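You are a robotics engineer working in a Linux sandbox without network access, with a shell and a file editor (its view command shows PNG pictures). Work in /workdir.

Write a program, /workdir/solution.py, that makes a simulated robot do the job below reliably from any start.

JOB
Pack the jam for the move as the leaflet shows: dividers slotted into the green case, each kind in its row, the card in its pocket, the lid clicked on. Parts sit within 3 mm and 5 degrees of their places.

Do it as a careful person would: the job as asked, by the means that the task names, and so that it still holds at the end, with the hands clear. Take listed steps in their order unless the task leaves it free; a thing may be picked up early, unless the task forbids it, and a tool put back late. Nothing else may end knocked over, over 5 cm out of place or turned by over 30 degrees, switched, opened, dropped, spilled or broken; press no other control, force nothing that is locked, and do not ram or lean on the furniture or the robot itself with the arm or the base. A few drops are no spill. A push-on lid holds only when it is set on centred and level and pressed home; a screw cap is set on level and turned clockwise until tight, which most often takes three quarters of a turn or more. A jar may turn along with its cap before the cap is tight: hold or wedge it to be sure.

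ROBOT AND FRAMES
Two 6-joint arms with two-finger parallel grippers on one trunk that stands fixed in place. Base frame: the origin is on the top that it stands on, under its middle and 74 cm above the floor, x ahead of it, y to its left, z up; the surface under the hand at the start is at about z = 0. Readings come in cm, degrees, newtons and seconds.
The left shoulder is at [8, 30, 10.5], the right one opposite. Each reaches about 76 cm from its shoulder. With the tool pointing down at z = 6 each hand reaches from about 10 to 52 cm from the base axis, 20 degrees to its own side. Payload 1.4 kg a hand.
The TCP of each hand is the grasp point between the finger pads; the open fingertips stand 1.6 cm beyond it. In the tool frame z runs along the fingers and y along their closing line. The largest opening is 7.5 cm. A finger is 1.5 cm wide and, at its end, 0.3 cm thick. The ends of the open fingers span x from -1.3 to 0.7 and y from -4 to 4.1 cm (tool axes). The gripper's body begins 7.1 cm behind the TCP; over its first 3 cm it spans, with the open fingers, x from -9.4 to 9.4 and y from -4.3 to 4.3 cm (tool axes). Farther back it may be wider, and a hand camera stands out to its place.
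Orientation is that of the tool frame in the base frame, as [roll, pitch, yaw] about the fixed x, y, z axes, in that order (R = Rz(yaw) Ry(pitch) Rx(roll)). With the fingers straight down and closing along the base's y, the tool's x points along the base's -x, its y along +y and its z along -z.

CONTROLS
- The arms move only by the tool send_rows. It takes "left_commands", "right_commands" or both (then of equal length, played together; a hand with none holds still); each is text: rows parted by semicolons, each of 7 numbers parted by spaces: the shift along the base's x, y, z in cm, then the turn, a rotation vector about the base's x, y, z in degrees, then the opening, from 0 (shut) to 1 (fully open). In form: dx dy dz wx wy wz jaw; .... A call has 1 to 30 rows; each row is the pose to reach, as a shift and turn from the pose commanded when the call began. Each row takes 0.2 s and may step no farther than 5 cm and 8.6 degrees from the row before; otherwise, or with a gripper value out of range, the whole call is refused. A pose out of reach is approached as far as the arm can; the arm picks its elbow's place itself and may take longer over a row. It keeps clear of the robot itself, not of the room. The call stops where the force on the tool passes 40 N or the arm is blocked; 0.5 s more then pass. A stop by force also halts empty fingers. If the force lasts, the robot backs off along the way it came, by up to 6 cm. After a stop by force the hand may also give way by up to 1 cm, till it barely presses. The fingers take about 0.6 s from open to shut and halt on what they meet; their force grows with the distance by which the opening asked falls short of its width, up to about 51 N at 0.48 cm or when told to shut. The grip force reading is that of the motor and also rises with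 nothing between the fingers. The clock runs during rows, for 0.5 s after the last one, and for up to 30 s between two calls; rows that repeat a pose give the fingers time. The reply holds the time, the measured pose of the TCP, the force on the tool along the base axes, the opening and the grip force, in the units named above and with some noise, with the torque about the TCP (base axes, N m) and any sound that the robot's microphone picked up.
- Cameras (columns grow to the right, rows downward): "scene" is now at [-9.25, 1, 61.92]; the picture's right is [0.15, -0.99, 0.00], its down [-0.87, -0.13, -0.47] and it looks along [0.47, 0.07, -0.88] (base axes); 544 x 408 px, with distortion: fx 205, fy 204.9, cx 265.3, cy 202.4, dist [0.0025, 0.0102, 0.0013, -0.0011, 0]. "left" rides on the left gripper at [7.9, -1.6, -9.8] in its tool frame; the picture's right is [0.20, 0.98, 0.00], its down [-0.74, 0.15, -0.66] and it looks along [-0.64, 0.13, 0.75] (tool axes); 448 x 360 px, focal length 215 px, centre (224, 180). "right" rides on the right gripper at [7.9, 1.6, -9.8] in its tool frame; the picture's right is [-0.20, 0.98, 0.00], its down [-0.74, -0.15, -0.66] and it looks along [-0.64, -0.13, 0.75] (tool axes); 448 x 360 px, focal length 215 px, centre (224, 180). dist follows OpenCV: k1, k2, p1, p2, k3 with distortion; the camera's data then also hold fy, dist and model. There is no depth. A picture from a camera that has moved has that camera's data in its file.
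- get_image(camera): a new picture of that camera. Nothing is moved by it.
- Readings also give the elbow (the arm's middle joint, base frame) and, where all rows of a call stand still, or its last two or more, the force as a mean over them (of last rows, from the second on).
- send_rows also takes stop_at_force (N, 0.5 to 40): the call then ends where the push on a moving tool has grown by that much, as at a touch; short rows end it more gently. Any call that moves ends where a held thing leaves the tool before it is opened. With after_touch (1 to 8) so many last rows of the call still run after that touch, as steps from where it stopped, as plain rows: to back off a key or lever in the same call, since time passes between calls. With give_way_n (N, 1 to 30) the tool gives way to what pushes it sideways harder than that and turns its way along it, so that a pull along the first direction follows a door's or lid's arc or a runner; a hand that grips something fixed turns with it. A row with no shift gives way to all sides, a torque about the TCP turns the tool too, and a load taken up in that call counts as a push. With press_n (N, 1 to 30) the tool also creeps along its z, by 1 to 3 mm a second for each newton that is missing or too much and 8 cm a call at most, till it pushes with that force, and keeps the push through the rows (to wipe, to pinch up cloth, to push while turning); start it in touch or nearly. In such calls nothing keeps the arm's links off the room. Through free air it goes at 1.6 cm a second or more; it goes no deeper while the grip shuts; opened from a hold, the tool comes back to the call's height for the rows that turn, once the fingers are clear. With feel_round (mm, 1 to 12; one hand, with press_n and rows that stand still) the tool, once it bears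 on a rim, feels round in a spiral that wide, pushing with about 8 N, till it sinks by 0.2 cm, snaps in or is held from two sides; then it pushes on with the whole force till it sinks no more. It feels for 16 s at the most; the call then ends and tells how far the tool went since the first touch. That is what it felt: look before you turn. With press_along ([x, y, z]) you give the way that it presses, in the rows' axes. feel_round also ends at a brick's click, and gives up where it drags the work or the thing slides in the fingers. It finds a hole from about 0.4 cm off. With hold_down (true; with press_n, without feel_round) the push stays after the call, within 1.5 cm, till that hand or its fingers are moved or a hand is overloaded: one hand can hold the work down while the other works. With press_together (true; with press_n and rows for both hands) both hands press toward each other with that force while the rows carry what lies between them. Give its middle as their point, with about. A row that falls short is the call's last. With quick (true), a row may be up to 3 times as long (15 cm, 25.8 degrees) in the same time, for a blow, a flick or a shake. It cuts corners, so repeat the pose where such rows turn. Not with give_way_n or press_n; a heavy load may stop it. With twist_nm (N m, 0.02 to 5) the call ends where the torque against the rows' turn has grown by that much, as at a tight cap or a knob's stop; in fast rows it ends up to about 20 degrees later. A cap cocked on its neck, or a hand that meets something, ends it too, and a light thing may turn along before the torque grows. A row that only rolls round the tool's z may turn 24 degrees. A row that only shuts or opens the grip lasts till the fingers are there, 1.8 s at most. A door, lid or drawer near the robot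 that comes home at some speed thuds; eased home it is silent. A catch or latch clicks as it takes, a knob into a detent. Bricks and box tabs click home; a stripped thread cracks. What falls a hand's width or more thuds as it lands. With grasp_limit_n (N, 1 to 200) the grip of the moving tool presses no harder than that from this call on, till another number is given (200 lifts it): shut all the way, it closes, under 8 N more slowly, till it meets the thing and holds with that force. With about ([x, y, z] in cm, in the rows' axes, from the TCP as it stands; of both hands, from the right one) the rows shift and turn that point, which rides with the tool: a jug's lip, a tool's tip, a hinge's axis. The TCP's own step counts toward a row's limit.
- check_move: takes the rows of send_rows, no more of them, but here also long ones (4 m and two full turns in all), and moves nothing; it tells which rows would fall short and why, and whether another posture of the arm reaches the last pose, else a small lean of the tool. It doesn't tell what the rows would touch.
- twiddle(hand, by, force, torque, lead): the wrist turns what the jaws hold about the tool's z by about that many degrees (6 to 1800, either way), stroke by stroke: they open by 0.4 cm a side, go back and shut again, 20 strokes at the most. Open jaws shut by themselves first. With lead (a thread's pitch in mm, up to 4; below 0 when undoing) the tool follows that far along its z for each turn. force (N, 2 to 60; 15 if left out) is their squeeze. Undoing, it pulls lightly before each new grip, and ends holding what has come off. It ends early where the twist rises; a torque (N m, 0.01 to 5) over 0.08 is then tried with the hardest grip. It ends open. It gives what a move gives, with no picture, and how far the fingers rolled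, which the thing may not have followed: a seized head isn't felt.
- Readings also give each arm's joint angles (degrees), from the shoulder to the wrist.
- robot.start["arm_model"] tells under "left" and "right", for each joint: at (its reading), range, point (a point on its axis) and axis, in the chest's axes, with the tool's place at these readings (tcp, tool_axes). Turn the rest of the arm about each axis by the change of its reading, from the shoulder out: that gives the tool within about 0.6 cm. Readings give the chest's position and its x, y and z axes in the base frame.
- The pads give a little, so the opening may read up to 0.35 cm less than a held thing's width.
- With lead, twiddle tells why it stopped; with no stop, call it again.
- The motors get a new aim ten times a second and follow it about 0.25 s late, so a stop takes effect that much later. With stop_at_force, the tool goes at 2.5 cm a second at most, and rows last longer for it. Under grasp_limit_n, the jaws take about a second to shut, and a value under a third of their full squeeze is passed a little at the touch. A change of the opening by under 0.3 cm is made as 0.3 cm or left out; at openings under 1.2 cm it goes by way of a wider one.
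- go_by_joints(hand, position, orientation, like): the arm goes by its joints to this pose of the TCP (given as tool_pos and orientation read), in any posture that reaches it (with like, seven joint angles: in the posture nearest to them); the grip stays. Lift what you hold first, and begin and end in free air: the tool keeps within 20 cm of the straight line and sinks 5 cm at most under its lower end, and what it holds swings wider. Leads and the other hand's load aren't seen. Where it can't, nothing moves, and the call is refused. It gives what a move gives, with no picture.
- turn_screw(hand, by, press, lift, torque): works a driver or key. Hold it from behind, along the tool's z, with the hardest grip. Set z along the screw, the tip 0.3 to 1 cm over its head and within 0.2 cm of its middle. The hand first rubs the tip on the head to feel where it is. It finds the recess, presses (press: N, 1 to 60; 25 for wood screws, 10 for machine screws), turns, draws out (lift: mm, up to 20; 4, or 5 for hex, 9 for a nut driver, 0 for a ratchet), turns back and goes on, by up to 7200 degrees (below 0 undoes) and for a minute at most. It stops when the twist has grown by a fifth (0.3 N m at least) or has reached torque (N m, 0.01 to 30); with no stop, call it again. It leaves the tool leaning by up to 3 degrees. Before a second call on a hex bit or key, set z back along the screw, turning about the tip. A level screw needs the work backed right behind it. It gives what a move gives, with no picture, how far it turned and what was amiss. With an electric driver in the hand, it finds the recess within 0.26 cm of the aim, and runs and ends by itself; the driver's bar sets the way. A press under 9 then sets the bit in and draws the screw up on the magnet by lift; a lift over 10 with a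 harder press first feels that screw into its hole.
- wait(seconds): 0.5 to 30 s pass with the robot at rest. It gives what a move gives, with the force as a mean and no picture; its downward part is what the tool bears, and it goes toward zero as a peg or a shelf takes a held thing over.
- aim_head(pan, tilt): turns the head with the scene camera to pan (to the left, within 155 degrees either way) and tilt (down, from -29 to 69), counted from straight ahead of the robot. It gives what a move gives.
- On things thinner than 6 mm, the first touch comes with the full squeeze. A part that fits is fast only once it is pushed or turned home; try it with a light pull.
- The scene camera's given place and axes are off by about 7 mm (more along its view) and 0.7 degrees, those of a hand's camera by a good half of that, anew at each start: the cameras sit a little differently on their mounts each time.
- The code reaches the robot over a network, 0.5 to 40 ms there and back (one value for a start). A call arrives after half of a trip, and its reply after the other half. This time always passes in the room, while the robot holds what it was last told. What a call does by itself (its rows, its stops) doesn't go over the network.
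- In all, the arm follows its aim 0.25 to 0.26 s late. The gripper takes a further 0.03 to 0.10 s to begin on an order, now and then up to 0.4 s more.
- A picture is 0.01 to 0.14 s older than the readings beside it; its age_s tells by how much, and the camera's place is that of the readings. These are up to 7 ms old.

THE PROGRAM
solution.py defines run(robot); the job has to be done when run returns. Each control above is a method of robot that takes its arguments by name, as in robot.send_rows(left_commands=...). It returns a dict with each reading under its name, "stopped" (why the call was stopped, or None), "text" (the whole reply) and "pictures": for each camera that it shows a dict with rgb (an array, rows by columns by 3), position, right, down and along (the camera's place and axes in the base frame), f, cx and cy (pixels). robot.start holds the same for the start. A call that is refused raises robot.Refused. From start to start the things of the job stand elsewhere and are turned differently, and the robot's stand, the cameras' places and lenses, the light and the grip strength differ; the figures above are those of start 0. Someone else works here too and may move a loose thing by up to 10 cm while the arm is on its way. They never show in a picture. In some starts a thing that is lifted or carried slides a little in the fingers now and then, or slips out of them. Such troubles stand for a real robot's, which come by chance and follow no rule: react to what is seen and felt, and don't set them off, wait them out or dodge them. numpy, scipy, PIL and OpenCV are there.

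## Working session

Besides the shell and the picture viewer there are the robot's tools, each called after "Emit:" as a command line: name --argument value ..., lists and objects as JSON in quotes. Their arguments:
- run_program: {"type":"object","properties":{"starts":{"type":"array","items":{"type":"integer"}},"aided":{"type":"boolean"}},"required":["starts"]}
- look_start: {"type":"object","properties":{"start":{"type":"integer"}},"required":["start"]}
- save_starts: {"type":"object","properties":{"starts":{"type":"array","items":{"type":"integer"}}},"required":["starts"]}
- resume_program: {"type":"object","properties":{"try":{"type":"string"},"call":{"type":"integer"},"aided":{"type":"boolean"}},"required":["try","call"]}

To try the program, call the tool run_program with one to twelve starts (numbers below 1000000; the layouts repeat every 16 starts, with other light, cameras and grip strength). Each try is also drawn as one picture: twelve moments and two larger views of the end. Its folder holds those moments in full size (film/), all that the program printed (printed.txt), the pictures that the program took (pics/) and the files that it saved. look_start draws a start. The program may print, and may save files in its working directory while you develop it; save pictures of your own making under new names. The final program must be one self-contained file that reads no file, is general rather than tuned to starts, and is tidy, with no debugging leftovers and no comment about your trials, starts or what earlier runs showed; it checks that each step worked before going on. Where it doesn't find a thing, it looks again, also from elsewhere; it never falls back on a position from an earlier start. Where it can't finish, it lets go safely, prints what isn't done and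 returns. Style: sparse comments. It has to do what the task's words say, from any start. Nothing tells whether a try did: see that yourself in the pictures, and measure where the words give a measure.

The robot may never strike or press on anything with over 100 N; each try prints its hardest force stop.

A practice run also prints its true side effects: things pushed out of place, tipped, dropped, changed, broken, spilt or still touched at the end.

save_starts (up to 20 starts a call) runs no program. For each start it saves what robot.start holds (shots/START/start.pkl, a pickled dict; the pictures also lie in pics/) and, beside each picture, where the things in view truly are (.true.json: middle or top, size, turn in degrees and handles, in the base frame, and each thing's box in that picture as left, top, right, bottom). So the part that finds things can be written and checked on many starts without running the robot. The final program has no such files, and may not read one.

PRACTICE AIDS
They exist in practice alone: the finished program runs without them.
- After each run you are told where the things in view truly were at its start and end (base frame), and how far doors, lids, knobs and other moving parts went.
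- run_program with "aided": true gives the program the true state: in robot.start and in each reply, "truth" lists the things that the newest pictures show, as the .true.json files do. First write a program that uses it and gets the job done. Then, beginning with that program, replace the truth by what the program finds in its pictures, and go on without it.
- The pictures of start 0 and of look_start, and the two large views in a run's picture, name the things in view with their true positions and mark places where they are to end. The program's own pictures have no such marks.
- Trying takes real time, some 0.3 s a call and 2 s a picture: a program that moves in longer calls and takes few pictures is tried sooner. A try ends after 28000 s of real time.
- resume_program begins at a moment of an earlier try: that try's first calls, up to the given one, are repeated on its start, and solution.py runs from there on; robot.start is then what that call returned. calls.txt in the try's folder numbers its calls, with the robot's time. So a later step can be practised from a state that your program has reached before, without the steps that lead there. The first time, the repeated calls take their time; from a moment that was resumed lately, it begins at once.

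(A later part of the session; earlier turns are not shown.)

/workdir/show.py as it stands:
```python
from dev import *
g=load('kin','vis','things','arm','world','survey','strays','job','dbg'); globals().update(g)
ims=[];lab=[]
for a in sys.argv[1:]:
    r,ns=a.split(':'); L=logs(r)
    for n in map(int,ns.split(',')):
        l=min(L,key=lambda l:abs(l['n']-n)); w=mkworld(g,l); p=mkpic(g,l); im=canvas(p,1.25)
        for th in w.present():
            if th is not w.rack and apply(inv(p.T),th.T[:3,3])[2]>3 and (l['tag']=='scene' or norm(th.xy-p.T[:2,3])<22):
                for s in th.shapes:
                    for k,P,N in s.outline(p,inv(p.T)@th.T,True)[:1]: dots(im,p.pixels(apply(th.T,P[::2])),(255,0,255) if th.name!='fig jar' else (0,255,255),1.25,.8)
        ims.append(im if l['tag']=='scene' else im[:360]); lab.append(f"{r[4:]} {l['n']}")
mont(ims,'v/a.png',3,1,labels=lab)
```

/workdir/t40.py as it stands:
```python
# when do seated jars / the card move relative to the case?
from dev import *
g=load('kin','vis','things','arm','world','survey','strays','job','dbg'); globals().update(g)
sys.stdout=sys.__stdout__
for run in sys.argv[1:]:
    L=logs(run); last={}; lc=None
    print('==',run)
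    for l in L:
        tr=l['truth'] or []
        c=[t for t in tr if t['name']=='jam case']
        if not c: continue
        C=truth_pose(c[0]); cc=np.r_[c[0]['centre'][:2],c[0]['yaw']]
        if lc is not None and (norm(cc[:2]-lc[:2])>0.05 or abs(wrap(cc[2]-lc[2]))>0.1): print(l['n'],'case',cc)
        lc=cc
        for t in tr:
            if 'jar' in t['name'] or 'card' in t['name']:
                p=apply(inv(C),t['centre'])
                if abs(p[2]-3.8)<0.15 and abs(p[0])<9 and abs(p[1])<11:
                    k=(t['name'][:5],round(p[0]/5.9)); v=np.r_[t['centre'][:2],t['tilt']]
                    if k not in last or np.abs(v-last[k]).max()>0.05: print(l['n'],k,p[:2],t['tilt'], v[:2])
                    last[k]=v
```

Emit:
run_program --starts '[32,33,34,35,36,37,38,39,40,41]' --aided true

```text
start 32: the program ran to its end; ended at 733 s after 567 calls; force stops 0; side effects: none; picture: runs/031_start32/film.png
truly, at the start (base frame, cm): jam case middle [27.1, 15.1, 2.6], turned -90.0 degrees; white divider middle [36.7, -4.5, 3.0], turned 155.0 degrees; blue divider middle [34.2, -9.9, 3.0], turned 155.0 degrees; white divider middle [35.4, -7.2, 3.0], turned 155.0 degrees; blue divider middle [32.9, -12.7, 3.0], turned 155.0 degrees; fragile card middle [31.6, -15.4, 4.2], turned 155.0 degrees; cherry jam jar middle [24.1, 32.4, 3.4], turned -98.0 degrees; cherry jam jar middle [43.3, 37.4, 3.4], turned 53.0 degrees; peach jam jar middle [34.2, 34.0, 3.4], turned -115.0 degrees; peach jam jar middle [14.2, 47.1, 3.4], turned -55.0 degrees; peach jam jar middle [34.7, 46.8, 3.4], turned -75.0 degrees; fig jam jar middle [0.3, 18.0, 3.4], turned -115.0 degrees; fig jam jar middle [25.7, 54.9, 3.4], turned 25.0 degrees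; fig jam jar middle [10.9, 9.5, 3.4], turned -38.0 degrees; clear lid middle [27.7, -33.6, 2.8], turned -169.0 degrees; slotted block middle [34.2, -9.9, 1.1], turned -115.0 degrees
truly, at the end (base frame, cm): jam case middle [27.1, 15.1, 2.6], turned -90.0 degrees; white divider middle [30.6, 15.0, 2.6], turned 90.0 degrees; blue divider middle [27.7, 12.1, 2.6], turned 180.0 degrees; white divider middle [24.7, 15.1, 2.6], turned 90.0 degrees; blue divider middle [27.6, 18.0, 2.6], turned 180.0 degrees; fragile card middle [17.4, 15.0, 3.8], turned -90.0 degrees; cherry jam jar middle [33.6, 9.2, 3.8], turned -174.0 degrees; cherry jam jar middle [33.5, 15.1, 3.8], turned 94.0 degrees; cherry jam jar middle [33.6, 21.0, 3.8], turned -7.0 degrees; peach jam jar middle [27.7, 15.0, 3.8], turned -160.0 degrees; peach jam jar middle [27.6, 21.0, 3.8], turned 169.0 degrees; peach jam jar middle [27.7, 9.3, 3.8], turned -150.0 degrees; fig jam jar middle [21.8, 21.1, 3.8], turned 4.0 degrees; fig jam jar middle [21.7, 15.1, 3.8], turned -65.0 degrees; fig jam jar middle [21.7, 9.2, 3.8], turned -24.0 degrees; clear lid middle [27.7, 15.1, 7.2], turned -90.0 degrees
FINAL  w11 b5 w5 b11 f10 cj0 cj10 cj0 pj10 pj10 pj10 fj10 fj10 fj10 c0
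 0 drops 0 troubles
END t=733/820

start 33: the program ran to its end; ended at 903 s after 656 calls; force stops 0; side effects: none; picture: runs/031_start33/film.png
truly, at the start (base frame, cm): jam case middle [35.5, -16.2, 2.6], turned -90.0 degrees; white divider middle [28.3, -30.8, 3.0], turned -178.0 degrees; blue divider middle [28.5, -36.8, 3.0], turned -178.0 degrees; white divider middle [28.4, -33.8, 3.0], turned -178.0 degrees; blue divider middle [28.6, -39.8, 3.0], turned -178.0 degrees; fragile card middle [28.7, -42.8, 4.2], turned -178.0 degrees; cherry jam jar middle [38.1, -0.1, 3.4], turned -13.0 degrees; cherry jam jar middle [18.0, -21.1, 3.4], turned 46.0 degrees; cherry jam jar middle [29.0, 7.3, 3.4], turned 109.0 degrees; peach jam jar middle [43.3, 15.8, 3.4], turned -120.0 degrees; peach jam jar middle [21.5, 30.2, 3.4], turned -65.0 degrees; peach jam jar middle [8.3, 12.3, 3.4], turned -13.0 degrees; fig jam jar middle [46.0, 5.5, 3.4], turned -18.0 degrees; fig jam jar middle [58.1, 12.4, 3.4], turned 179.0 degrees; fig jam jar middle [20.6, -13.1, 3.4], turned -95.0 degrees; clear lid middle [37.4, -62.9, 2.8], turned 140.0 degrees
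truly, at the end (base frame, cm): jam case middle [35.5, -16.2, 2.6], turned -90.0 degrees; white divider middle [39.1, -16.2, 2.6], turned -90.0 degrees; blue divider middle [36.2, -19.1, 2.6], turned -180.0 degrees; white divider middle [33.2, -16.2, 2.6], turned -90.0 degrees; blue divider middle [36.1, -13.2, 2.6], turned 180.0 degrees; fragile card middle [25.9, -16.3, 3.8], turned -90.0 degrees; cherry jam jar middle [42.0, -10.3, 3.8], turned -34.0 degrees; cherry jam jar middle [41.9, -22.1, 3.8], turned 89.0 degrees; cherry jam jar middle [41.9, -16.2, 3.8], turned 78.0 degrees; peach jam jar middle [36.2, -10.2, 3.8], turned -150.0 degrees; peach jam jar middle [36.2, -22.1, 3.8], turned 143.0 degrees; peach jam jar middle [36.2, -16.2, 3.8], turned -29.0 degrees; fig jam jar middle [30.2, -10.3, 3.8], turned -34.0 degrees; fig jam jar middle [30.1, -22.2, 3.8], turned 134.0 degrees; fig jam jar middle [30.2, -16.1, 3.8], turned -95.0 degrees; clear lid middle [36.1, -16.2, 7.2], turned -90.0 degrees
FINAL  w5 b11 w5 b5 f14 cj0 cj10 cj10 pj14 pj10 pj10 fj0 fj14 fj10 c0
 0 drops 1 troubles
END t=903/1027

start 34: the program ran to its end; ended at 774 s after 601 calls; force stops 0; side effects: none; picture: runs/031_start34/film.png
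truly, at the start (base frame, cm): jam case middle [37.5, -16.7, 2.6], turned 13.0 degrees; white divider middle [34.5, -33.7, 3.0], turned -166.0 degrees; blue divider middle [36.0, -39.5, 3.0], turned -166.0 degrees; white divider middle [35.3, -36.6, 3.0], turned -166.0 degrees; blue divider middle [36.8, -42.4, 3.0], turned -166.0 degrees; fragile card middle [37.5, -45.3, 4.2], turned -166.0 degrees; cherry jam jar middle [21.6, 24.3, 3.4], turned 51.0 degrees; cherry jam jar middle [18.8, -10.5, 3.4], turned -86.0 degrees; cherry jam jar middle [35.5, 7.9, 3.4], turned -13.0 degrees; peach jam jar middle [8.7, 5.9, 3.4], turned 17.0 degrees; peach jam jar middle [59.4, 9.5, 3.4], turned -24.0 degrees; peach jam jar middle [18.1, 0.9, 3.4], turned -10.0 degrees; fig jam jar middle [37.1, -0.2, 3.4], turned -88.0 degrees; fig jam jar middle [30.7, 31.1, 3.4], turned 121.0 degrees; fig jam jar middle [38.9, 17.2, 3.4], turned 42.0 degrees; clear lid middle [33.6, -62.6, 2.8], turned 9.0 degrees
truly, at the end (base frame, cm): jam case middle [33.5, -19.6, 2.6], turned 13.0 degrees; white divider middle [32.8, -16.2, 2.6], turned -167.0 degrees; blue divider middle [36.3, -18.4, 2.6], turned -77.0 degrees; white divider middle [34.1, -21.9, 2.6], turned -167.0 degrees; blue divider middle [30.6, -19.8, 2.6], turned -77.0 degrees; fragile card middle [35.7, -29.1, 3.8], turned -166.0 degrees; cherry jam jar middle [37.7, -12.0, 3.8], turned 5.0 degrees; cherry jam jar middle [32.0, -13.2, 3.8], turned -72.0 degrees; cherry jam jar middle [26.3, -14.6, 3.8], turned -30.0 degrees; peach jam jar middle [33.4, -19.0, 3.8], turned -60.0 degrees; peach jam jar middle [39.2, -17.8, 3.8], turned -116.0 degrees; peach jam jar middle [27.6, -20.5, 3.8], turned -71.0 degrees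; fig jam jar middle [34.7, -24.8, 3.8], turned -120.0 degrees; fig jam jar middle [28.9, -26.1, 3.8], turned -30.0 degrees; fig jam jar middle [40.3, -23.5, 3.8], turned -4.0 degrees; clear lid middle [33.4, -19.0, 7.2], turned 13.0 degrees
FINAL  w11 b8 w7 b16 f5 cj11 cj8 cj1 pj4 pj14 pj16 fj4 fj4 fj15 c4
 0 drops 0 troubles
END t=774/850

start 35: the program ran to its end; ended at 780 s after 606 calls; force stops 0; side effects: none; picture: runs/031_start35/film.png
truly, at the start (base frame, cm): jam case middle [35.4, -3.4, 2.6], turned 89.0 degrees; white divider middle [39.4, -20.6, 3.0], turned 176.0 degrees; blue divider middle [39.1, -26.6, 3.0], turned 176.0 degrees; white divider middle [39.2, -23.6, 3.0], turned 176.0 degrees; blue divider middle [38.9, -29.6, 3.0], turned 176.0 degrees; fragile card middle [38.7, -32.6, 4.2], turned 176.0 degrees; cherry jam jar middle [25.6, 34.2, 3.4], turned 83.0 degrees; cherry jam jar middle [33.6, 11.9, 3.4], turned 15.0 degrees; cherry jam jar middle [38.1, 36.8, 3.4], turned -149.0 degrees; peach jam jar middle [28.5, 24.7, 3.4], turned 140.0 degrees; peach jam jar middle [54.7, 18.9, 3.4], turned -16.0 degrees; peach jam jar middle [51.0, 36.2, 3.4], turned -102.0 degrees; fig jam jar middle [43.4, 12.2, 3.4], turned 139.0 degrees; fig jam jar middle [17.4, -18.1, 3.4], turned 58.0 degrees; fig jam jar middle [5.8, 8.4, 3.4], turned 96.0 degrees; clear lid middle [34.4, -52.2, 2.8], turned 47.0 degrees
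truly, at the end (base frame, cm): jam case middle [35.4, -3.4, 2.6], turned 89.0 degrees; white divider middle [31.8, -3.4, 2.6], turned -91.0 degrees; blue divider middle [34.8, -0.5, 2.6], turned 179.0 degrees; white divider middle [37.7, -3.4, 2.6], turned -91.0 degrees; blue divider middle [34.7, -6.3, 2.6], turned 180.0 degrees; fragile card middle [45.1, -3.5, 3.8], turned -90.0 degrees; cherry jam jar middle [28.7, -9.2, 3.8], turned 21.0 degrees; cherry jam jar middle [28.9, -3.4, 3.8], turned 12.0 degrees; cherry jam jar middle [29.0, 2.7, 3.8], turned 164.0 degrees; peach jam jar middle [34.9, 2.5, 3.8], turned 108.0 degrees; peach jam jar middle [34.7, -9.3, 3.8], turned -33.0 degrees; peach jam jar middle [34.7, -3.3, 3.8], turned -149.0 degrees; fig jam jar middle [40.7, 2.5, 3.8], turned 121.0 degrees; fig jam jar middle [40.5, -9.4, 3.8], turned 86.0 degrees; fig jam jar middle [40.6, -3.4, 3.8], turned 169.0 degrees; clear lid middle [34.8, -3.4, 7.2], turned 90.0 degrees
FINAL  w8 b8 w6 b6 f7 cj10 cj11 cj9 pj1 pj1 pj13 fj14 fj10 fj14 c1
 0 drops 1 troubles
END t=780/861

start 36: the program ran to its end; ended at 771 s after 609 calls; force stops 0; side effects: none; picture: runs/031_start36/film.png
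truly, at the start (base frame, cm): jam case middle [36.6, -21.4, 2.6], turned -82.0 degrees; white divider middle [27.6, -35.6, 3.0], turned -178.0 degrees; blue divider middle [27.8, -41.6, 3.0], turned -178.0 degrees; white divider middle [27.7, -38.6, 3.0], turned -178.0 degrees; blue divider middle [27.9, -44.6, 3.0], turned -178.0 degrees; cherry jam jar middle [16.0, 2.6, 3.4], turned 96.0 degrees; cherry jam jar middle [24.9, -2.3, 3.4], turned -9.0 degrees; cherry jam jar middle [46.3, -5.6, 3.4], turned -121.0 degrees; peach jam jar middle [9.3, 11.7, 3.4], turned 85.0 degrees; peach jam jar middle [18.5, -17.7, 3.4], turned 131.0 degrees; peach jam jar middle [35.2, -4.4, 3.4], turned 62.0 degrees; fig jam jar middle [41.2, 10.9, 3.4], turned -87.0 degrees; fig jam jar middle [54.5, 15.2, 3.4], turned -18.0 degrees; fig jam jar middle [28.1, 5.3, 3.4], turned 110.0 degrees; clear lid middle [31.8, -65.1, 2.8], turned -72.0 degrees; slotted block middle [27.8, -41.6, 1.1], turned -88.0 degrees
truly, at the end (base frame, cm): jam case middle [36.6, -21.4, 2.6], turned -82.0 degrees; white divider middle [40.1, -21.0, 2.6], turned -82.0 degrees; blue divider middle [37.5, -24.2, 2.6], turned -172.0 degrees; white divider middle [34.2, -21.7, 2.6], turned -83.0 degrees; blue divider middle [36.8, -18.5, 2.6], turned -172.0 degrees; fragile card middle [26.9, -22.8, 3.8], turned -83.0 degrees; cherry jam jar middle [43.0, -20.6, 3.8], turned 27.0 degrees; cherry jam jar middle [42.3, -14.7, 3.8], turned -18.0 degrees; cherry jam jar middle [43.7, -26.5, 3.8], turned 171.0 degrees; peach jam jar middle [37.8, -27.1, 3.8], turned 33.0 degrees; peach jam jar middle [36.4, -15.5, 3.8], turned 153.0 degrees; peach jam jar middle [37.1, -21.4, 3.8], turned 38.0 degrees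; fig jam jar middle [30.4, -16.3, 3.8], turned -95.0 degrees; fig jam jar middle [32.1, -27.8, 3.8], turned -146.0 degrees; fig jam jar middle [31.2, -22.2, 3.8], turned 71.0 degrees; clear lid middle [37.2, -21.3, 7.2], turned 98.0 degrees
FINAL  w10 b11 w8 b11 f11/3 cj11 cj10 cj23 pj22 pj4 pj13 fj13 fj19 fj16 c2
 0 drops 0 troubles
END t=771/899

start 37: the program ran to its end; ended at 836 s after 634 calls; force stops 0; side effects: none; picture: runs/031_start37/film.png
truly, at the start (base frame, cm): jam case middle [24.5, -16.1, 2.6], turned -72.0 degrees; white divider middle [31.9, -34.1, 3.0], turned 170.0 degrees; blue divider middle [30.9, -40.0, 3.0], turned 170.0 degrees; white divider middle [31.4, -37.0, 3.0], turned 170.0 degrees; blue divider middle [30.4, -42.9, 3.0], turned 170.0 degrees; cherry jam jar middle [38.6, 30.6, 3.4], turned 168.0 degrees; cherry jam jar middle [35.4, 9.0, 3.4], turned 51.0 degrees; cherry jam jar middle [48.1, 17.7, 3.4], turned -122.0 degrees; peach jam jar middle [9.0, 11.8, 3.4], turned 18.0 degrees; peach jam jar middle [32.9, 1.1, 3.4], turned -75.0 degrees; peach jam jar middle [34.3, 21.9, 3.4], turned 45.0 degrees; fig jam jar middle [44.4, -1.5, 3.4], turned 108.0 degrees; fig jam jar middle [44.7, -24.3, 3.4], turned 134.0 degrees; fig jam jar middle [44.8, -11.4, 3.4], turned 54.0 degrees; clear lid middle [34.8, -63.2, 2.8], turned 178.0 degrees; slotted block middle [30.9, -40.0, 1.1], turned -100.0 degrees
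truly, at the end (base frame, cm): jam case middle [24.5, -16.1, 2.6], turned -72.0 degrees; white divider middle [27.9, -15.0, 2.6], turned -72.0 degrees; blue divider middle [26.0, -18.7, 2.6], turned -162.0 degrees; white divider middle [22.3, -16.8, 2.6], turned -73.0 degrees; blue divider middle [24.2, -13.0, 2.6], turned -163.0 degrees; fragile card middle [15.2, -19.0, 3.8], turned -72.0 degrees; cherry jam jar middle [28.9, -8.3, 3.8], turned 129.0 degrees; cherry jam jar middle [32.4, -19.7, 3.8], turned 11.0 degrees; cherry jam jar middle [30.7, -13.9, 3.8], turned -162.0 degrees; peach jam jar middle [26.7, -21.5, 3.8], turned -51.0 degrees; peach jam jar middle [25.0, -15.9, 3.8], turned -101.0 degrees; peach jam jar middle [23.3, -10.1, 3.8], turned -10.0 degrees; fig jam jar middle [21.3, -23.2, 3.8], turned 114.0 degrees; fig jam jar middle [19.4, -17.7, 3.8], turned 154.0 degrees; fig jam jar middle [17.5, -12.0, 3.8], turned 61.0 degrees; clear lid middle [25.0, -15.9, 7.2], turned -72.0 degrees
FINAL  w2 b3 w4 b12 f12 cj18 cj11 cj19 pj20 pj7 pj21 fj15 fj7 fj19 c7
 0 drops 1 troubles
END t=836/927

start 38: the program ran to its end; ended at 835 s after 659 calls; force stops 0; side effects: none; picture: runs/031_start38/film.png
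truly, at the start (base frame, cm): jam case middle [21.6, 2.7, 2.6], turned -1.0 degrees; white divider middle [31.2, -12.9, 3.0], turned 158.0 degrees; blue divider middle [28.9, -18.4, 3.0], turned 158.0 degrees; white divider middle [30.0, -15.6, 3.0], turned 158.0 degrees; blue divider middle [27.7, -21.2, 3.0], turned 158.0 degrees; fragile card middle [26.6, -24.0, 4.2], turned 158.0 degrees; cherry jam jar middle [53.7, 48.6, 3.4], turned 113.0 degrees; cherry jam jar middle [30.9, 23.9, 3.4], turned 53.0 degrees; cherry jam jar middle [37.6, -2.5, 3.4], turned 7.0 degrees; peach jam jar middle [16.1, 47.3, 3.4], turned 14.0 degrees; peach jam jar middle [35.8, 11.4, 3.4], turned -11.0 degrees; peach jam jar middle [24.5, 47.5, 3.4], turned -55.0 degrees; fig jam jar middle [45.8, 14.1, 3.4], turned -169.0 degrees; fig jam jar middle [16.1, 23.0, 3.4], turned -130.0 degrees; fig jam jar middle [42.3, 34.7, 3.4], turned 3.0 degrees; clear lid middle [39.6, -44.9, 2.8], turned 150.0 degrees
truly, at the end (base frame, cm): jam case middle [21.6, 2.7, 2.6], turned -1.0 degrees; white divider middle [21.6, 6.2, 2.6], turned 179.0 degrees; blue divider middle [24.6, 3.2, 2.6], turned -90.0 degrees; white divider middle [21.6, 0.3, 2.6], turned 179.0 degrees; blue divider middle [18.7, 3.2, 2.6], turned -91.0 degrees; fragile card middle [21.5, -7.0, 3.8], turned 180.0 degrees; cherry jam jar middle [15.7, 9.3, 3.8], turned 43.0 degrees; cherry jam jar middle [21.7, 9.3, 3.8], turned 9.0 degrees; cherry jam jar middle [27.6, 9.1, 3.8], turned 8.0 degrees; peach jam jar middle [15.6, 3.4, 3.8], turned -104.0 degrees; peach jam jar middle [27.4, 3.2, 3.8], turned -24.0 degrees; peach jam jar middle [21.5, 3.3, 3.8], turned -143.0 degrees; fig jam jar middle [27.4, -2.6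, 3.8], turned 162.0 degrees; fig jam jar middle [15.8, -2.6, 3.8], turned 96.0 degrees; fig jam jar middle [21.6, -2.6, 3.8], turned -70.0 degrees; clear lid middle [21.6, 3.3, 7.2], turned 180.0 degrees
FINAL  w8 b6 w6 b16 f7 cj11 cj10 cj1 pj11 pj11 pj11 fj10 fj22 fj9 c1
 0 drops 1 troubles
END t=835/956

start 39: the program ran to its end; ended at 864 s after 636 calls; force stops 0; side effects: none; picture: runs/031_start39/film.png
truly, at the start (base frame, cm): jam case middle [31.5, -19.3, 2.6], turned -88.0 degrees; white divider middle [33.2, -32.8, 3.0], turned -175.0 degrees; blue divider middle [33.7, -38.7, 3.0], turned -175.0 degrees; white divider middle [33.4, -35.7, 3.0], turned -175.0 degrees; blue divider middle [33.9, -41.7, 3.0], turned -175.0 degrees; fragile card middle [34.2, -44.7, 4.2], turned -175.0 degrees; cherry jam jar middle [39.0, 10.3, 3.4], turned 112.0 degrees; cherry jam jar middle [12.0, -8.1, 3.4], turned 155.0 degrees; cherry jam jar middle [62.6, 11.9, 3.4], turned 97.0 degrees; peach jam jar middle [30.0, 15.2, 3.4], turned 51.0 degrees; peach jam jar middle [14.9, 11.1, 3.4], turned 98.0 degrees; peach jam jar middle [52.2, 20.7, 3.4], turned -149.0 degrees; fig jam jar middle [23.4, 4.2, 3.4], turned -37.0 degrees; fig jam jar middle [43.2, -0.1, 3.4], turned -113.0 degrees; fig jam jar middle [39.5, 22.6, 3.4], turned -47.0 degrees; clear lid middle [15.6, -56.3, 2.8], turned -5.0 degrees
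truly, at the end (base frame, cm): jam case middle [31.5, -19.3, 2.6], turned -88.0 degrees; white divider middle [35.0, -19.2, 2.6], turned -89.0 degrees; blue divider middle [32.1, -22.2, 2.6], turned -178.0 degrees; white divider middle [29.1, -19.3, 2.6], turned -88.0 degrees; blue divider middle [31.9, -16.3, 2.6], turned -179.0 degrees; fragile card middle [21.9, -19.6, 3.8], turned -88.0 degrees; cherry jam jar middle [37.6, -13.3, 3.8], turned 114.0 degrees; cherry jam jar middle [37.9, -19.1, 3.8], turned 97.0 degrees; cherry jam jar middle [38.0, -25.0, 3.8], turned 10.0 degrees; peach jam jar middle [31.8, -13.3, 3.8], turned 38.0 degrees; peach jam jar middle [32.0, -19.3, 3.8], turned 40.0 degrees; peach jam jar middle [32.0, -25.2, 3.8], turned 93.0 degrees; fig jam jar middle [26.1, -19.3, 3.8], turned -65.0 degrees; fig jam jar middle [25.8, -13.5, 3.8], turned -111.0 degrees; fig jam jar middle [26.1, -25.3, 3.8], turned -165.0 degrees; clear lid middle [32.1, -19.3, 7.2], turned 92.0 degrees
FINAL  w5 b11 w10 b10 f10 cj23 cj10 cj20 pj12 pj10 pj31 fj21 fj22 fj32 c2
 0 drops 0 troubles
END t=864/969

start 40: the program ran to its end; ended at 836 s after 655 calls; force stops 0; side effects: none; picture: runs/031_start40/film.png
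truly, at the start (base frame, cm): jam case middle [33.5, -8.2, 2.6], turned -91.0 degrees; white divider middle [30.6, -22.4, 3.0], turned 175.0 degrees; blue divider middle [30.1, -28.3, 3.0], turned 175.0 degrees; white divider middle [30.3, -25.4, 3.0], turned 175.0 degrees; blue divider middle [29.8, -31.3, 3.0], turned 175.0 degrees; fragile card middle [29.6, -34.3, 4.2], turned 175.0 degrees; cherry jam jar middle [35.5, 17.4, 3.4], turned 116.0 degrees; cherry jam jar middle [56.5, 13.6, 3.4], turned 75.0 degrees; cherry jam jar middle [44.8, 25.9, 3.4], turned 110.0 degrees; peach jam jar middle [49.8, 36.1, 3.4], turned -23.0 degrees; peach jam jar middle [27.9, 17.5, 3.4], turned 5.0 degrees; peach jam jar middle [32.9, 29.8, 3.4], turned 142.0 degrees; fig jam jar middle [18.8, 21.1, 3.4], turned 33.0 degrees; fig jam jar middle [15.8, -1.0, 3.4], turned -81.0 degrees; fig jam jar middle [20.4, 11.3, 3.4], turned 154.0 degrees; clear lid middle [36.7, -52.7, 2.8], turned -138.0 degrees
truly, at the end (base frame, cm): jam case middle [33.6, -8.2, 2.6], turned -90.0 degrees; white divider middle [37.1, -8.2, 2.6], turned -91.0 degrees; blue divider middle [34.1, -11.1, 2.6], turned 180.0 degrees; white divider middle [31.2, -8.1, 2.6], turned -91.0 degrees; blue divider middle [34.2, -5.2, 2.6], turned 179.0 degrees; fragile card middle [23.8, -8.2, 3.8], turned -90.0 degrees; cherry jam jar middle [40.0, -8.1, 3.8], turned 86.0 degrees; cherry jam jar middle [39.8, -14.1, 3.8], turned 89.0 degrees; cherry jam jar middle [40.2, -2.3, 3.8], turned 65.0 degrees; peach jam jar middle [34.1, -8.1, 3.8], turned -83.0 degrees; peach jam jar middle [33.9, -14.2, 3.8], turned -25.0 degrees; peach jam jar middle [34.2, -2.1, 3.8], turned 82.0 degrees; fig jam jar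 middle [28.1, -14.1, 3.8], turned 2.0 degrees; fig jam jar middle [28.2, -8.1, 3.8], turned -125.0 degrees; fig jam jar middle [28.3, -2.2, 3.8], turned 154.0 degrees; clear lid middle [34.2, -8.2, 7.2], turned -90.0 degrees
FINAL  w5 b11 w11 b5 f10 cj14 cj30 cj10 pj14 pj32 pj20 fj20 fj14 fj10 c0
 0 drops 0 troubles
END t=836/938

start 41: the program ran to its end; ended at 908 s after 666 calls; force stops 0; side effects: none; picture: runs/031_start41/film.png
truly, at the start (base frame, cm): jam case middle [36.2, 22.2, 2.6], turned -179.0 degrees; white divider middle [32.3, 6.7, 3.0], turned 179.0 degrees; blue divider middle [32.2, 0.7, 3.0], turned 179.0 degrees; white divider middle [32.3, 3.7, 3.0], turned 179.0 degrees; blue divider middle [32.2, -2.3, 3.0], turned 179.0 degrees; fragile card middle [32.1, -5.3, 4.2], turned 179.0 degrees; cherry jam jar middle [6.7, 51.1, 3.4], turned -83.0 degrees; cherry jam jar middle [21.9, 49.2, 3.4], turned -166.0 degrees; cherry jam jar middle [29.2, 38.7, 3.4], turned 117.0 degrees; peach jam jar middle [19.8, 61.2, 3.4], turned 120.0 degrees; peach jam jar middle [21.6, 24.6, 3.4], turned -96.0 degrees; peach jam jar middle [52.2, 51.1, 3.4], turned 56.0 degrees; fig jam jar middle [41.7, 39.2, 3.4], turned -94.0 degrees; fig jam jar middle [34.6, 47.5, 3.4], turned 158.0 degrees; fig jam jar middle [33.0, 57.9, 3.4], turned -118.0 degrees; clear lid middle [44.7, -22.8, 2.8], turned -47.0 degrees
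truly, at the end (base frame, cm): jam case middle [36.2, 22.2, 2.6], turned -179.0 degrees; white divider middle [36.2, 18.7, 2.6], turned -179.0 degrees; blue divider middle [33.2, 21.6, 2.6], turned 91.0 degrees; white divider middle [36.1, 24.6, 2.6], turned -179.0 degrees; blue divider middle [39.1, 21.6, 2.6], turned 91.0 degrees; fragile card middle [35.9, 31.9, 3.8], turned -179.0 degrees; cherry jam jar middle [30.5, 15.5, 3.8], turned 143.0 degrees; cherry jam jar middle [36.4, 15.8, 3.8], turned 91.0 degrees; cherry jam jar middle [42.2, 15.9, 3.8], turned 53.0 degrees; peach jam jar middle [30.2, 21.4, 3.8], turned 46.0 degrees; peach jam jar middle [36.2, 21.6, 3.8], turned -154.0 degrees; peach jam jar middle [42.0, 21.7, 3.8], turned -2.0 degrees; fig jam jar middle [41.9, 27.7, 3.8], turned -107.0 degrees; fig jam jar middle [30.0, 27.5, 3.8], turned 124.0 degrees; fig jam jar middle [35.9, 27.6, 3.8], turned -162.0 degrees; clear lid middle [36.2, 21.6, 7.2], turned -179.0 degrees
FINAL  w8 b8 w8 b8 f13 cj13 cj13 cj10 pj15 pj1 pj11 fj14 fj23 fj23 c1
 1 drops 2 troubles
END t=908/1062
```

```bash
cd /workdir; python t48.py $(cd runs; ls -d 031*) 2>&1 | grep -v "Warn\|nanm\|print("; python t40.py 031_start34 | grep case; grep -n "see case" runs/031_start34/debug.txt | sed -n 12,26p | cut -c1-120; for s in 33 35 37 38 41; do grep -h "TROUBLE\|DROP\|LOCATED\|SLID" runs/031_start$s/brief.txt | cut -c1-130; done
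```

```text
031_start32 true max 0.14 est max 0.16 median err: mean [0.01 0.03] rms 0.032 per view rms [0.03 0.04 0.07 0.03 0.04 0.04]
031_start33 true max 0.18 est max 0.13 median err: mean [-0.02 -0.01] rms 0.037 per view rms [0.05 0.04 0.06 0.04 0.05 0.04 0.08]
031_start34 true max 0.21 est max 0.16 median err: mean [0.02 0.04] rms 0.042 per view rms [0.05 0.05 0.15 0.03 0.06 0.05 0.07]
031_start35 true max 0.15 est max 0.14 median err: mean [-0.02  0.01] rms 0.030 per view rms [0.04 0.05 0.03 0.05 0.04 0.04 0.04]
031_start36 true max 0.19 est max 0.16 median err: mean [0.01 0.01] rms 0.041 per view rms [0.04 0.04 0.07 0.04 0.05 0.05 0.06]
031_start37 true max 0.20 est max 0.18 median err: mean [0.01 0.02] rms 0.030 per view rms [0.03 0.03 0.07 0.03 0.04 0.04 0.05]
031_start38 true max 0.44 est max 0.45 median err: mean [-0.02 -0.02] rms 0.041 per view rms [0.05 0.04 0.05 0.04 0.04 0.04]
031_start39 true max 0.22 est max 0.16 median err: mean [-0.02  0.01] rms 0.036 per view rms [0.05 0.03 0.04 0.05 0.04 0.06]
031_start40 true max 0.26 est max 0.22 median err: mean [0.01 0.02] rms 0.036 per view rms [0.04 0.04 0.05 0.04 0.04 0.04 0.06]
031_start41 true max 0.19 est max 0.17 median err: mean [0. 0.] rms 0.036 per view rms [0.04 0.04 0.07 0.04 0.05 0.04 0.06]
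[0.04 0.04 0.06 0.04 0.04 0.05] 0.03653750720554137 0.09311679471520994 [0.19 0.19 0.19 0.19 0.2  0.21 0.22 0.25 0.26 0.44]
[[-0.01  0.01 -0.   -0.   -0.01  0.01 -0.01  0.01  0.01]
 [ 0.    0.    0.03 -0.    0.01  0.03  0.    0.01  0.02]]
27 case [ 33.5 -19.6  13. ]
13:  41 see case [-0.02 -0.01 -0.06  0.26 -0.01 -0.16] [0.01 0.   0.01] 0.81/155
14:  43 see case [ 0.42  0.32  0.09  0.13 -0.08  0.41] [0.42 0.15 0.46] 0.89/142
15:  45 see case [ 0.21 -0.06  0.07 -0.05 -0.36  0.18] [0.16 0.03 0.17] 0.90/106
16:  47 see case [ 0.03  0.05 -0.   -0.02  0.03 -0.29] [0.01 0.01 0.01] 0.99/195
17:  49 see case [ 0.09 -0.02  0.04  0.09  0.05 -0.14] [0.07 0.05 0.08] 0.90/135
18:  51 see case [ 0.13  0.04  0.09  0.08 -0.17  0.08] [0.1  0.14 0.12] 0.89/143
32:  70 see case [-0.    0.02 -0.02 -0.05  0.15 -0.11] [0.03 0.03 0.06] 0.95/170
35:  73 see case [ 0.04 -0.01 -0.05 -0.03 -0.03  0.02] [0.   0.02 0.  ] 0.94/158
38:  74 see case [ 0.01 -0.   -0.02 -0.01  0.    0.  ] [0.   0.01 0.  ] 0.95/159
41:  81 see case [-0.03 -0.02  0.01 -0.08  0.11 -0.01] [-0.01 -0.   -0.02] 0.95/130
44:  86 see case [ 0.02  0.02 -0.06 -0.18 -0.01 -0.09] [0.01 0.01 0.09] 0.93/239
57:  99 see case [-0.07  0.01  0.02 -0.17  0.09 -0.04] [-0.03 -0.08 -0.02] 0.97/303
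60:  102 see case [ 0.    0.01 -0.01 -0.22 -0.05  0.02] [-0.01 -0.   -0.03] 0.93/286
63:  107 see case [ 0.    0.    0.01 -0.16 -0.07 -0.03] [-0.01 -0.    0.02] 0.92/285
66:  111 see case [-0.01 -0.    0.01 -0.18  0.04  0.01] [-0.01  0.   -0.02] 0.92/245
SLID 175 card [ 0.    0.01 -0.37  0.06 -0.97  0.03]
TROUBLE 222 the cherry jar is not where it was
LOCATED 253 cherry jar (array([27.8, -2.7,  3.4]), array([0., 0., 1.]), None) | true [1.15 0.31 0.  ] tilt 0/0
TROUBLE 508 the left arm has no free way
TROUBLE 467 the fig jar is not where it was
LOCATED 498 fig jar (array([40.1, -6. ,  3.4]), array([0., 0., 1.]), None) | true [-1.62 -0.9   0.  ] tilt 0/0
TROUBLE 273 the cherry jar is not where it was
LOCATED 291 cherry jar (array([50.5, 50.4,  3.4]), array([0., 0., 1.]), None) | true [ 3.24 -1.84  0.  ] tilt 0/0
SLID 72 white divider [ 0.49 -0.   -0.06  0.01 -0.63  0.03]
SLID 81 white divider [-0.45 -0.03  0.19 -0.06  0.79 -0.05]
SLID 143 blue divider [ 0.18 -0.    0.35  0.06 -0.21  0.11]
SLID 185 blue divider [ 0.5   0.   -0.05  0.04 -0.81  0.02]
SLID 201 blue divider [-0.72  0.02  0.17  0.05 -0.99  0.02]
DROP 315 left cherry jar [28.28 39.24  0.  ] pad [28.26 39.26 12.  ]
TROUBLE 315 the cherry jar slipped out of the fingers
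LOCATED 333 cherry jar (array([28.1, 39.1,  3.4]), array([0., 0., 1.]), None) | true [ 0.84 -0.26  0.  ] tilt 0/0
SLID 373 peach jar [ 0.21  0.01 -0.27 -0.   -0.69  0.  ]
TROUBLE 467 the fig jar is not where it was
LOCATED 485 fig jar (array([28.6, 45.2,  3.4]), array([0., 0., 1.]), None) | true [ 0.95 -0.36  0.  ] tilt 0/0
```

```bash
cd /workdir && python t40.py 031_start39 031_start40 | cut -c1-60 | awk '$1>560 || /==/ || /case/'; for s in 39 40; do grep -h "HEARD" runs/031_start$s/brief.txt;  grep -h "DONE.*jar" runs/031_start$s/debug.txt | cut -c1-110; grep -h REVIEW runs/031_start$s/debug.txt | awk '{print $2}' | uniq | tr '\n' ' '; done
```

```text
== 031_start39
577 ('fig j', 1) [ 5.91 -6.21] 1 [ 26.1 -25.4]
581 ('fig j', 1) [ 5.81 -6.11] 1 [ 26.2 -25.3]
583 ('fig j', 1) [ 5.81 -6.11] 0 [ 26.2 -25.3]
628 ('cherr', -1) [-5.78  5.71] 0 [ 37.6 -13.3]
628 ('fig j', 1) [ 5.81 -6.21] 0 [ 26.1 -25.3]
== 031_start40
118 case [ 33.6  -8.2 -91. ]
213 case [ 33.6  -8.2 -90. ]
327 case [ 33.6  -8.2 -91. ]
445 case [ 33.6  -8.2 -90. ]
574 ('fig j', 1) [ 6.1 -6.3] 1 [ 27.9 -14.3]
578 ('fig j', 1) [ 6.  -6.2] 0 [ 28.  -14.2]
585 ('fig j', 1) [ 5.9 -6.3] 1 [ 27.9 -14.1]
587 ('fig j', 1) [ 5.9 -6.3] 0 [ 27.9 -14.1]
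592 ('cherr', 1) [5.8 5.6] 0 [ 39.8 -14. ]
592 ('fig j', 1) [ 6.  -6.3] 1 [ 27.9 -14.2]
597 ('fig j', 1) [ 5.9 -6.2] 0 [ 28.  -14.1]
601 ('fig j', 1) [ 5.9 -6.1] 0 [ 28.1 -14.1]
647 ('cherr', 1) [5.9 5.6] 0 [ 39.8 -14.1]
HEARD 622 heard: snap [0.6, 0.6, 22.0] [0.7, 1.0, -0.9]
 DONE cherry jar [-0.   -0.09 -0.   -0.02 -0.    0.  ] 0.86  | true [0.02 5.8  3.8 ] err [ 0.02 -0.1   0.  ] y
 DONE cherry jar [ 0.06 -0.14 -0.   -0.02 -0.    0.  ] 0.95  | true [-5.78  5.71  3.8 ] err [ 0.12 -0.19  0.  
 DONE cherry jar [-0.04 -0.05 -0.   -0.01  0.01  0.  ] 0.87  | true [5.92 5.7  3.8 ] err [ 0.02 -0.2   0.  ] y
 DONE peach jar [ 0.01 -0.08 -0.   -0.01  0.    0.  ] 0.91  | true [ 0.02 -0.1   3.8 ] err [ 0.02 -0.1   0.  ]
 DONE peach jar [-0.05 -0.09  0.    0.01  0.01 -0.  ] 0.98  | true [-5.99 -0.09  3.8 ] err [-0.09 -0.09  0.  ]
 DONE peach jar [-0.01 -0.15 -0.   -0.01 -0.   -0.  ] 0.90  | true [ 5.91 -0.31  3.8 ] err [ 0.01 -0.31  0.  ]
 DONE fig jar [-0.11 -0.04 -0.   -0.02 -0.01 -0.  ] 0.71  | true [-0.19 -6.    3.8 ] err [-0.19 -0.1   0.  ] y
 DONE fig jar [ 0.01 -0.16 -0.   -0.01 -0.02 -0.  ] 0.87  | true [-6.   -6.09  3.8 ] err [-0.1  -0.19  0.  ] y
 DONE fig jar [-0.09 -0.12 -0.   -0.01  0.01  0.  ] 0.75  | true [ 5.81 -6.11  3.8 ] err [-0.09 -0.21  0.  ] y
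587 589 591 593 595 597 HEARD 641 heard: snap [1.8, 1.8, 15.3] [0.0, 0.5, -0.5]
 DONE cherry jar [ 0.03  0.03 -0.   -0.01  0.01 -0.  ] 0.96  | true [-5.8  5.9  3.8] err [0.1 0.  0. ] yaw 0.0
 DONE cherry jar [-0.11 -0.08 -0.   -0.01  0.02  0.  ] 0.98  | true [-0.1  5.8  3.8] err [-0.1 -0.1  0. ] yaw 
 DONE cherry jar [-0.05 -0.17  0.    0.02  0.    0.  ] 0.95  | true [5.79 5.7  3.8 ] err [-0.11 -0.2   0.  ] y
 DONE peach jar [-0.14 -0.01 -0.   -0.    0.   -0.  ] 0.95  | true [-6.11 -0.11  3.8 ] err [-0.21 -0.11  0.  ]
 DONE peach jar [-0.01  0.   -0.    0.01  0.01 -0.  ] 0.93  | true [-0.11 -0.1   3.8 ] err [-0.11 -0.1   0.  ]
 DONE peach jar [ 0.08 -0.14  0.    0.02  0.01  0.  ] 0.93  | true [ 6.  -0.3  3.8] err [ 0.1 -0.3  0. ] yaw 0
 DONE fig jar [-0.04 -0.07 -0.   -0.01 -0.   -0.  ] 0.97  | true [-0.1 -6.   3.8] err [-0.1 -0.1  0. ] yaw 0.0
 DONE fig jar [ 0.02 -0.03 -0.   -0.    0.   -0.  ] 0.96  | true [-6.  -5.9  3.8] err [-0.1 -0.   0. ] yaw 0.0
 DONE fig jar [ 0.08 -0.03 -0.   -0.01 -0.    0.  ] 0.96  | true [ 5.9 -6.1  3.8] err [-0.  -0.2  0. ] yaw 0.0
607 609 611 613 615 617 619 
```

```bash
cd /workdir && python t40.py 031_start38 | cut -c1-60 | tail -42; grep -v "see \|refit\|REVIEW\|settle" runs/031_start35/debug.txt | grep -B14 -A8 "no free way" | cut -c1-130
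```

```text
== 031_start38
201 ('fragi', 0) [  0.07 -10.3 ] 0 [21.5 -7. ]
226 ('cherr', 0) [-0.12  6.  ] 1 [21.6  9.3]
228 ('cherr', 0) [-0.02  6.  ] 0 [21.7  9.3]
255 ('cherr', 1) [5.68 6.1 ] 0 [27.4  9.3]
264 ('cherr', 1) [5.89 5.9 ] 0 [27.6  9.1]
317 ('cherr', -1) [-6.12  6.09] 1 [15.6  9.5]
322 ('cherr', -1) [-6.02  6.  ] 1 [15.7  9.4]
324 ('cherr', -1) [-6.02  6.1 ] 0 [15.7  9.5]
330 ('cherr', -1) [-6.02  6.1 ] 1 [15.7  9.5]
333 ('cherr', -1) [-5.92  6.  ] 1 [15.8  9.4]
335 ('cherr', -1) [-5.92  6.1 ] 0 [15.8  9.5]
341 ('cherr', -1) [-6.12  6.09] 0 [15.6  9.5]
346 ('cherr', -1) [-6.01  5.9 ] 0 [15.7  9.3]
376 ('peach', 0) [-0.01  0.1 ] 1 [21.6  3.4]
378 ('peach', 0) [0.09 0.2 ] 0 [21.7  3.5]
383 ('peach', 0) [-0.11 -0.  ] 0 [21.5  3.3]
412 ('peach', 1) [5.79 0.  ] 0 [27.4  3.2]
447 ('peach', -1) [-5.91  0.1 ] 1 [15.7  3.5]
449 ('peach', -1) [-5.91  0.1 ] 0 [15.7  3.5]
455 ('peach', -1) [-5.51 -0.3 ] 0 [16.1  3.1]
474 ('peach', 0) [-0.01 -0.  ] 0 [21.6  3.3]
501 ('fig j', 0) [ 0.09 -5.7 ] 1 [21.6 -2.4]
505 ('fig j', 0) [-0.01 -5.9 ] 1 [21.5 -2.6]
507 ('fig j', 0) [ 0.09 -5.9 ] 0 [21.6 -2.6]
533 ('fig j', 1) [ 5.99 -5.8 ] 1 [27.5 -2.6]
538 ('fig j', 1) [ 5.89 -5.8 ] 0 [27.4 -2.6]
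567 ('fig j', -1) [-5.81 -5.9 ] 0 [15.7 -2.5]
569 ('fig j', -1) [-5.71 -5.9 ] 0 [15.8 -2.5]
607 ('peach', -1) [-6.01 -0.  ] 0 [15.6  3.4]
651 ('peach', 0) [-0.11 -0.  ] 0 [21.5  3.3]
651 ('fig j', -1) [-5.71 -6.  ] 0 [15.8 -2.6]
 MISFIT held fig jar [-0.13  0.02  0.   -0.   -0.01 -0.  ] 0.91  | true [-6.11 -5.91  3.8 ] err [-0.13 -0.03  0.04] yaw 0.0 tilt 1
 MISFIT held fig jar [-0.01  0.08 -0.   -0.   -0.01 -0.  ] 0.90  | true [-5.91 -5.8   3.8 ] err [-0.01  0.07  0.06] yaw 0.0 tilt 0
 MISFIT fig jar [-0.04  0.12 -0.   -0.01 -0.01 -0.  ] 0.91  | true [-5.91 -5.8   3.8 ] err [-0.01  0.1   0.  ] yaw 0.0 tilt 0.0/0.
 DONE fig jar [-0.06  0.13 -0.    0.   -0.    0.  ] 0.89  | true [-5.91 -5.8   3.8 ] err [-0.01  0.1   0.  ] yaw 0.0 tilt 0.0/0.0
 CKPT 464
PLAN 1.3 left fig jar (np.int64(22), np.int64(7)) t=578/652
 GRASP 475 4.38
 PUT 477 width 4.38
 MISFIT held fig jar [ 0.1  0.1 -0.  -0.  -0.   0. ] 0.93  | true [ 6.09 -5.69  3.8 ] err [ 0.09  0.1  -0.01] yaw 0.0 tilt 0.0/0.0
 MISFIT held fig jar [ 0.    0.03 -0.   -0.   -0.01  0.  ] 0.97  | true [ 5.99 -5.8   3.8 ] err [0.07 0.07 0.  ] yaw 0.0 tilt 0.0/
 MISFIT fig jar [ 0.02  0.02 -0.    0.01 -0.    0.  ] 0.93  | true [ 5.99 -5.8   3.8 ] err [0.09 0.1  0.  ] yaw 0.0 tilt 0.0/0.0
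 DONE fig jar [ 0.04  0.02 -0.    0.01 -0.01  0.  ] 0.93  | true [ 5.99 -5.8   3.8 ] err [0.09 0.1  0.  ] yaw 0.0 tilt 0.0/0.0
 CKPT 507
PLAN 2.0 left fig jar (np.int64(16), np.int64(8)) t=634/705
TROUBLE 508 the left arm has no free way
 CKPT 508
 SURVEY [ 13. -56. -55. -41.] [-72.  53.]  1.6/1 1.5/1 1.5/1 1.3/ 1.6/ 1.5/ 1.7/ 1.5/ 1.6/ 1.2/ 1.6/ 1.8/
 CKPT 517
PLAN 2.0 left fig jar (np.int64(16), np.int64(8)) t=648/719
 GRASP 526 4.44
 PUT 528 width 4.44
 MISFIT held fig jar [ 0.    0.07  0.   -0.02  0.01  0.  ] 0.91  | true [ 0.09 -5.8   3.8 ] err [ 0.06  0.02 -0.02] yaw 0.0 tilt 0
 MISFIT fig jar [-0.    0.06  0.   -0.01  0.01  0.  ] 0.92  | true [ 0.09 -5.8   3.8 ] err [0.09 0.1  0.  ] yaw 0.0 tilt 0.0/0.0
```

```bash
cd /workdir && grep -v "see \|refit\|REVIEW" runs/031_start38/debug.txt | grep -A12 "MISFIT held peach jar.*\[-5.91" | cut -c1-150 | head -40; sed -n 445,460p runs/031_start38/calls.txt | cut -c1-200; python show.py 031_start38:449,452,455
```

```text
 MISFIT held peach jar [-0.49  0.35 -0.   -0.   -0.01  0.  ] 0.36  | true [-5.91  0.1   3.8 ] err [-0.01 -0.01  0.02] yaw 0.0 tilt 1.0/0.2
 MISFIT peach jar [-0.58  0.36 -0.   -0.   -0.01  0.  ] 0.49  | true [-5.91  0.1   3.8 ] err [-0.01  0.1   0.  ] yaw 0.0 tilt 0.0/0.0
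 GRASP 450 4.41
  settle 0.11 lift 1.29 [-0.03 -0.08  0.03]
 MISFIT held peach jar [-0.49  0.35 -0.   -0.   -0.01  0.  ] 0.32  | true [-5.51 -0.3   3.8 ] err [ 0.5  -0.42  0.  ] yaw 0.0 tilt 0.0/0.3
 MISFIT peach jar [-0.27  0.2  -0.    0.   -0.01  0.  ] 0.49  | true [-5.51 -0.3   3.8 ] err [ 0.39 -0.3   0.  ] yaw 0.0 tilt 0.0/0.0
 GRASP 458 4.38
  settle 0.19 lift 1.54 [ 0.04 -0.2   0.04]
 MISFIT held peach jar [-0.45  0.31 -0.   -0.   -0.01  0.  ] 0.34  | true [-5.51 -0.3   3.8 ] err [ 0.58 -0.48  0.  ] yaw 0.0 tilt 0.0/0.4
 MISFIT peach jar [-0.24  0.14 -0.    0.   -0.01  0.  ] 0.46  | true [-5.51 -0.3   3.8 ] err [ 0.39 -0.3   0.  ] yaw 0.0 tilt 0.0/0.0
 GRASP 466 4.41
  settle 0.18 lift 1.52 [ 0.14 -0.27  0.01]
 MISFIT held peach jar [-0.37  0.35 -0.   -0.   -0.    0.  ] 0.28  | true [-5.51 -0.3   3.8 ] err [ 0.55 -0.4   0.02] yaw 0.0 tilt 0.0/0.2
445 568.0 s send_rows
446 569.4 s send_rows
447 569.4 s get_image
448 570.7 s send_rows
449 570.7 s get_image
450 572.5 s send_rows
451 573.6 s send_rows
452 575.4 s send_rows
453 577.1 s send_rows
454 578.5 s send_rows
455 578.5 s get_image
456 579.6 s send_rows
457 579.6 s get_image
458 580.9 s send_rows
459 582.1 s send_rows
460 583.8 s send_rows
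```

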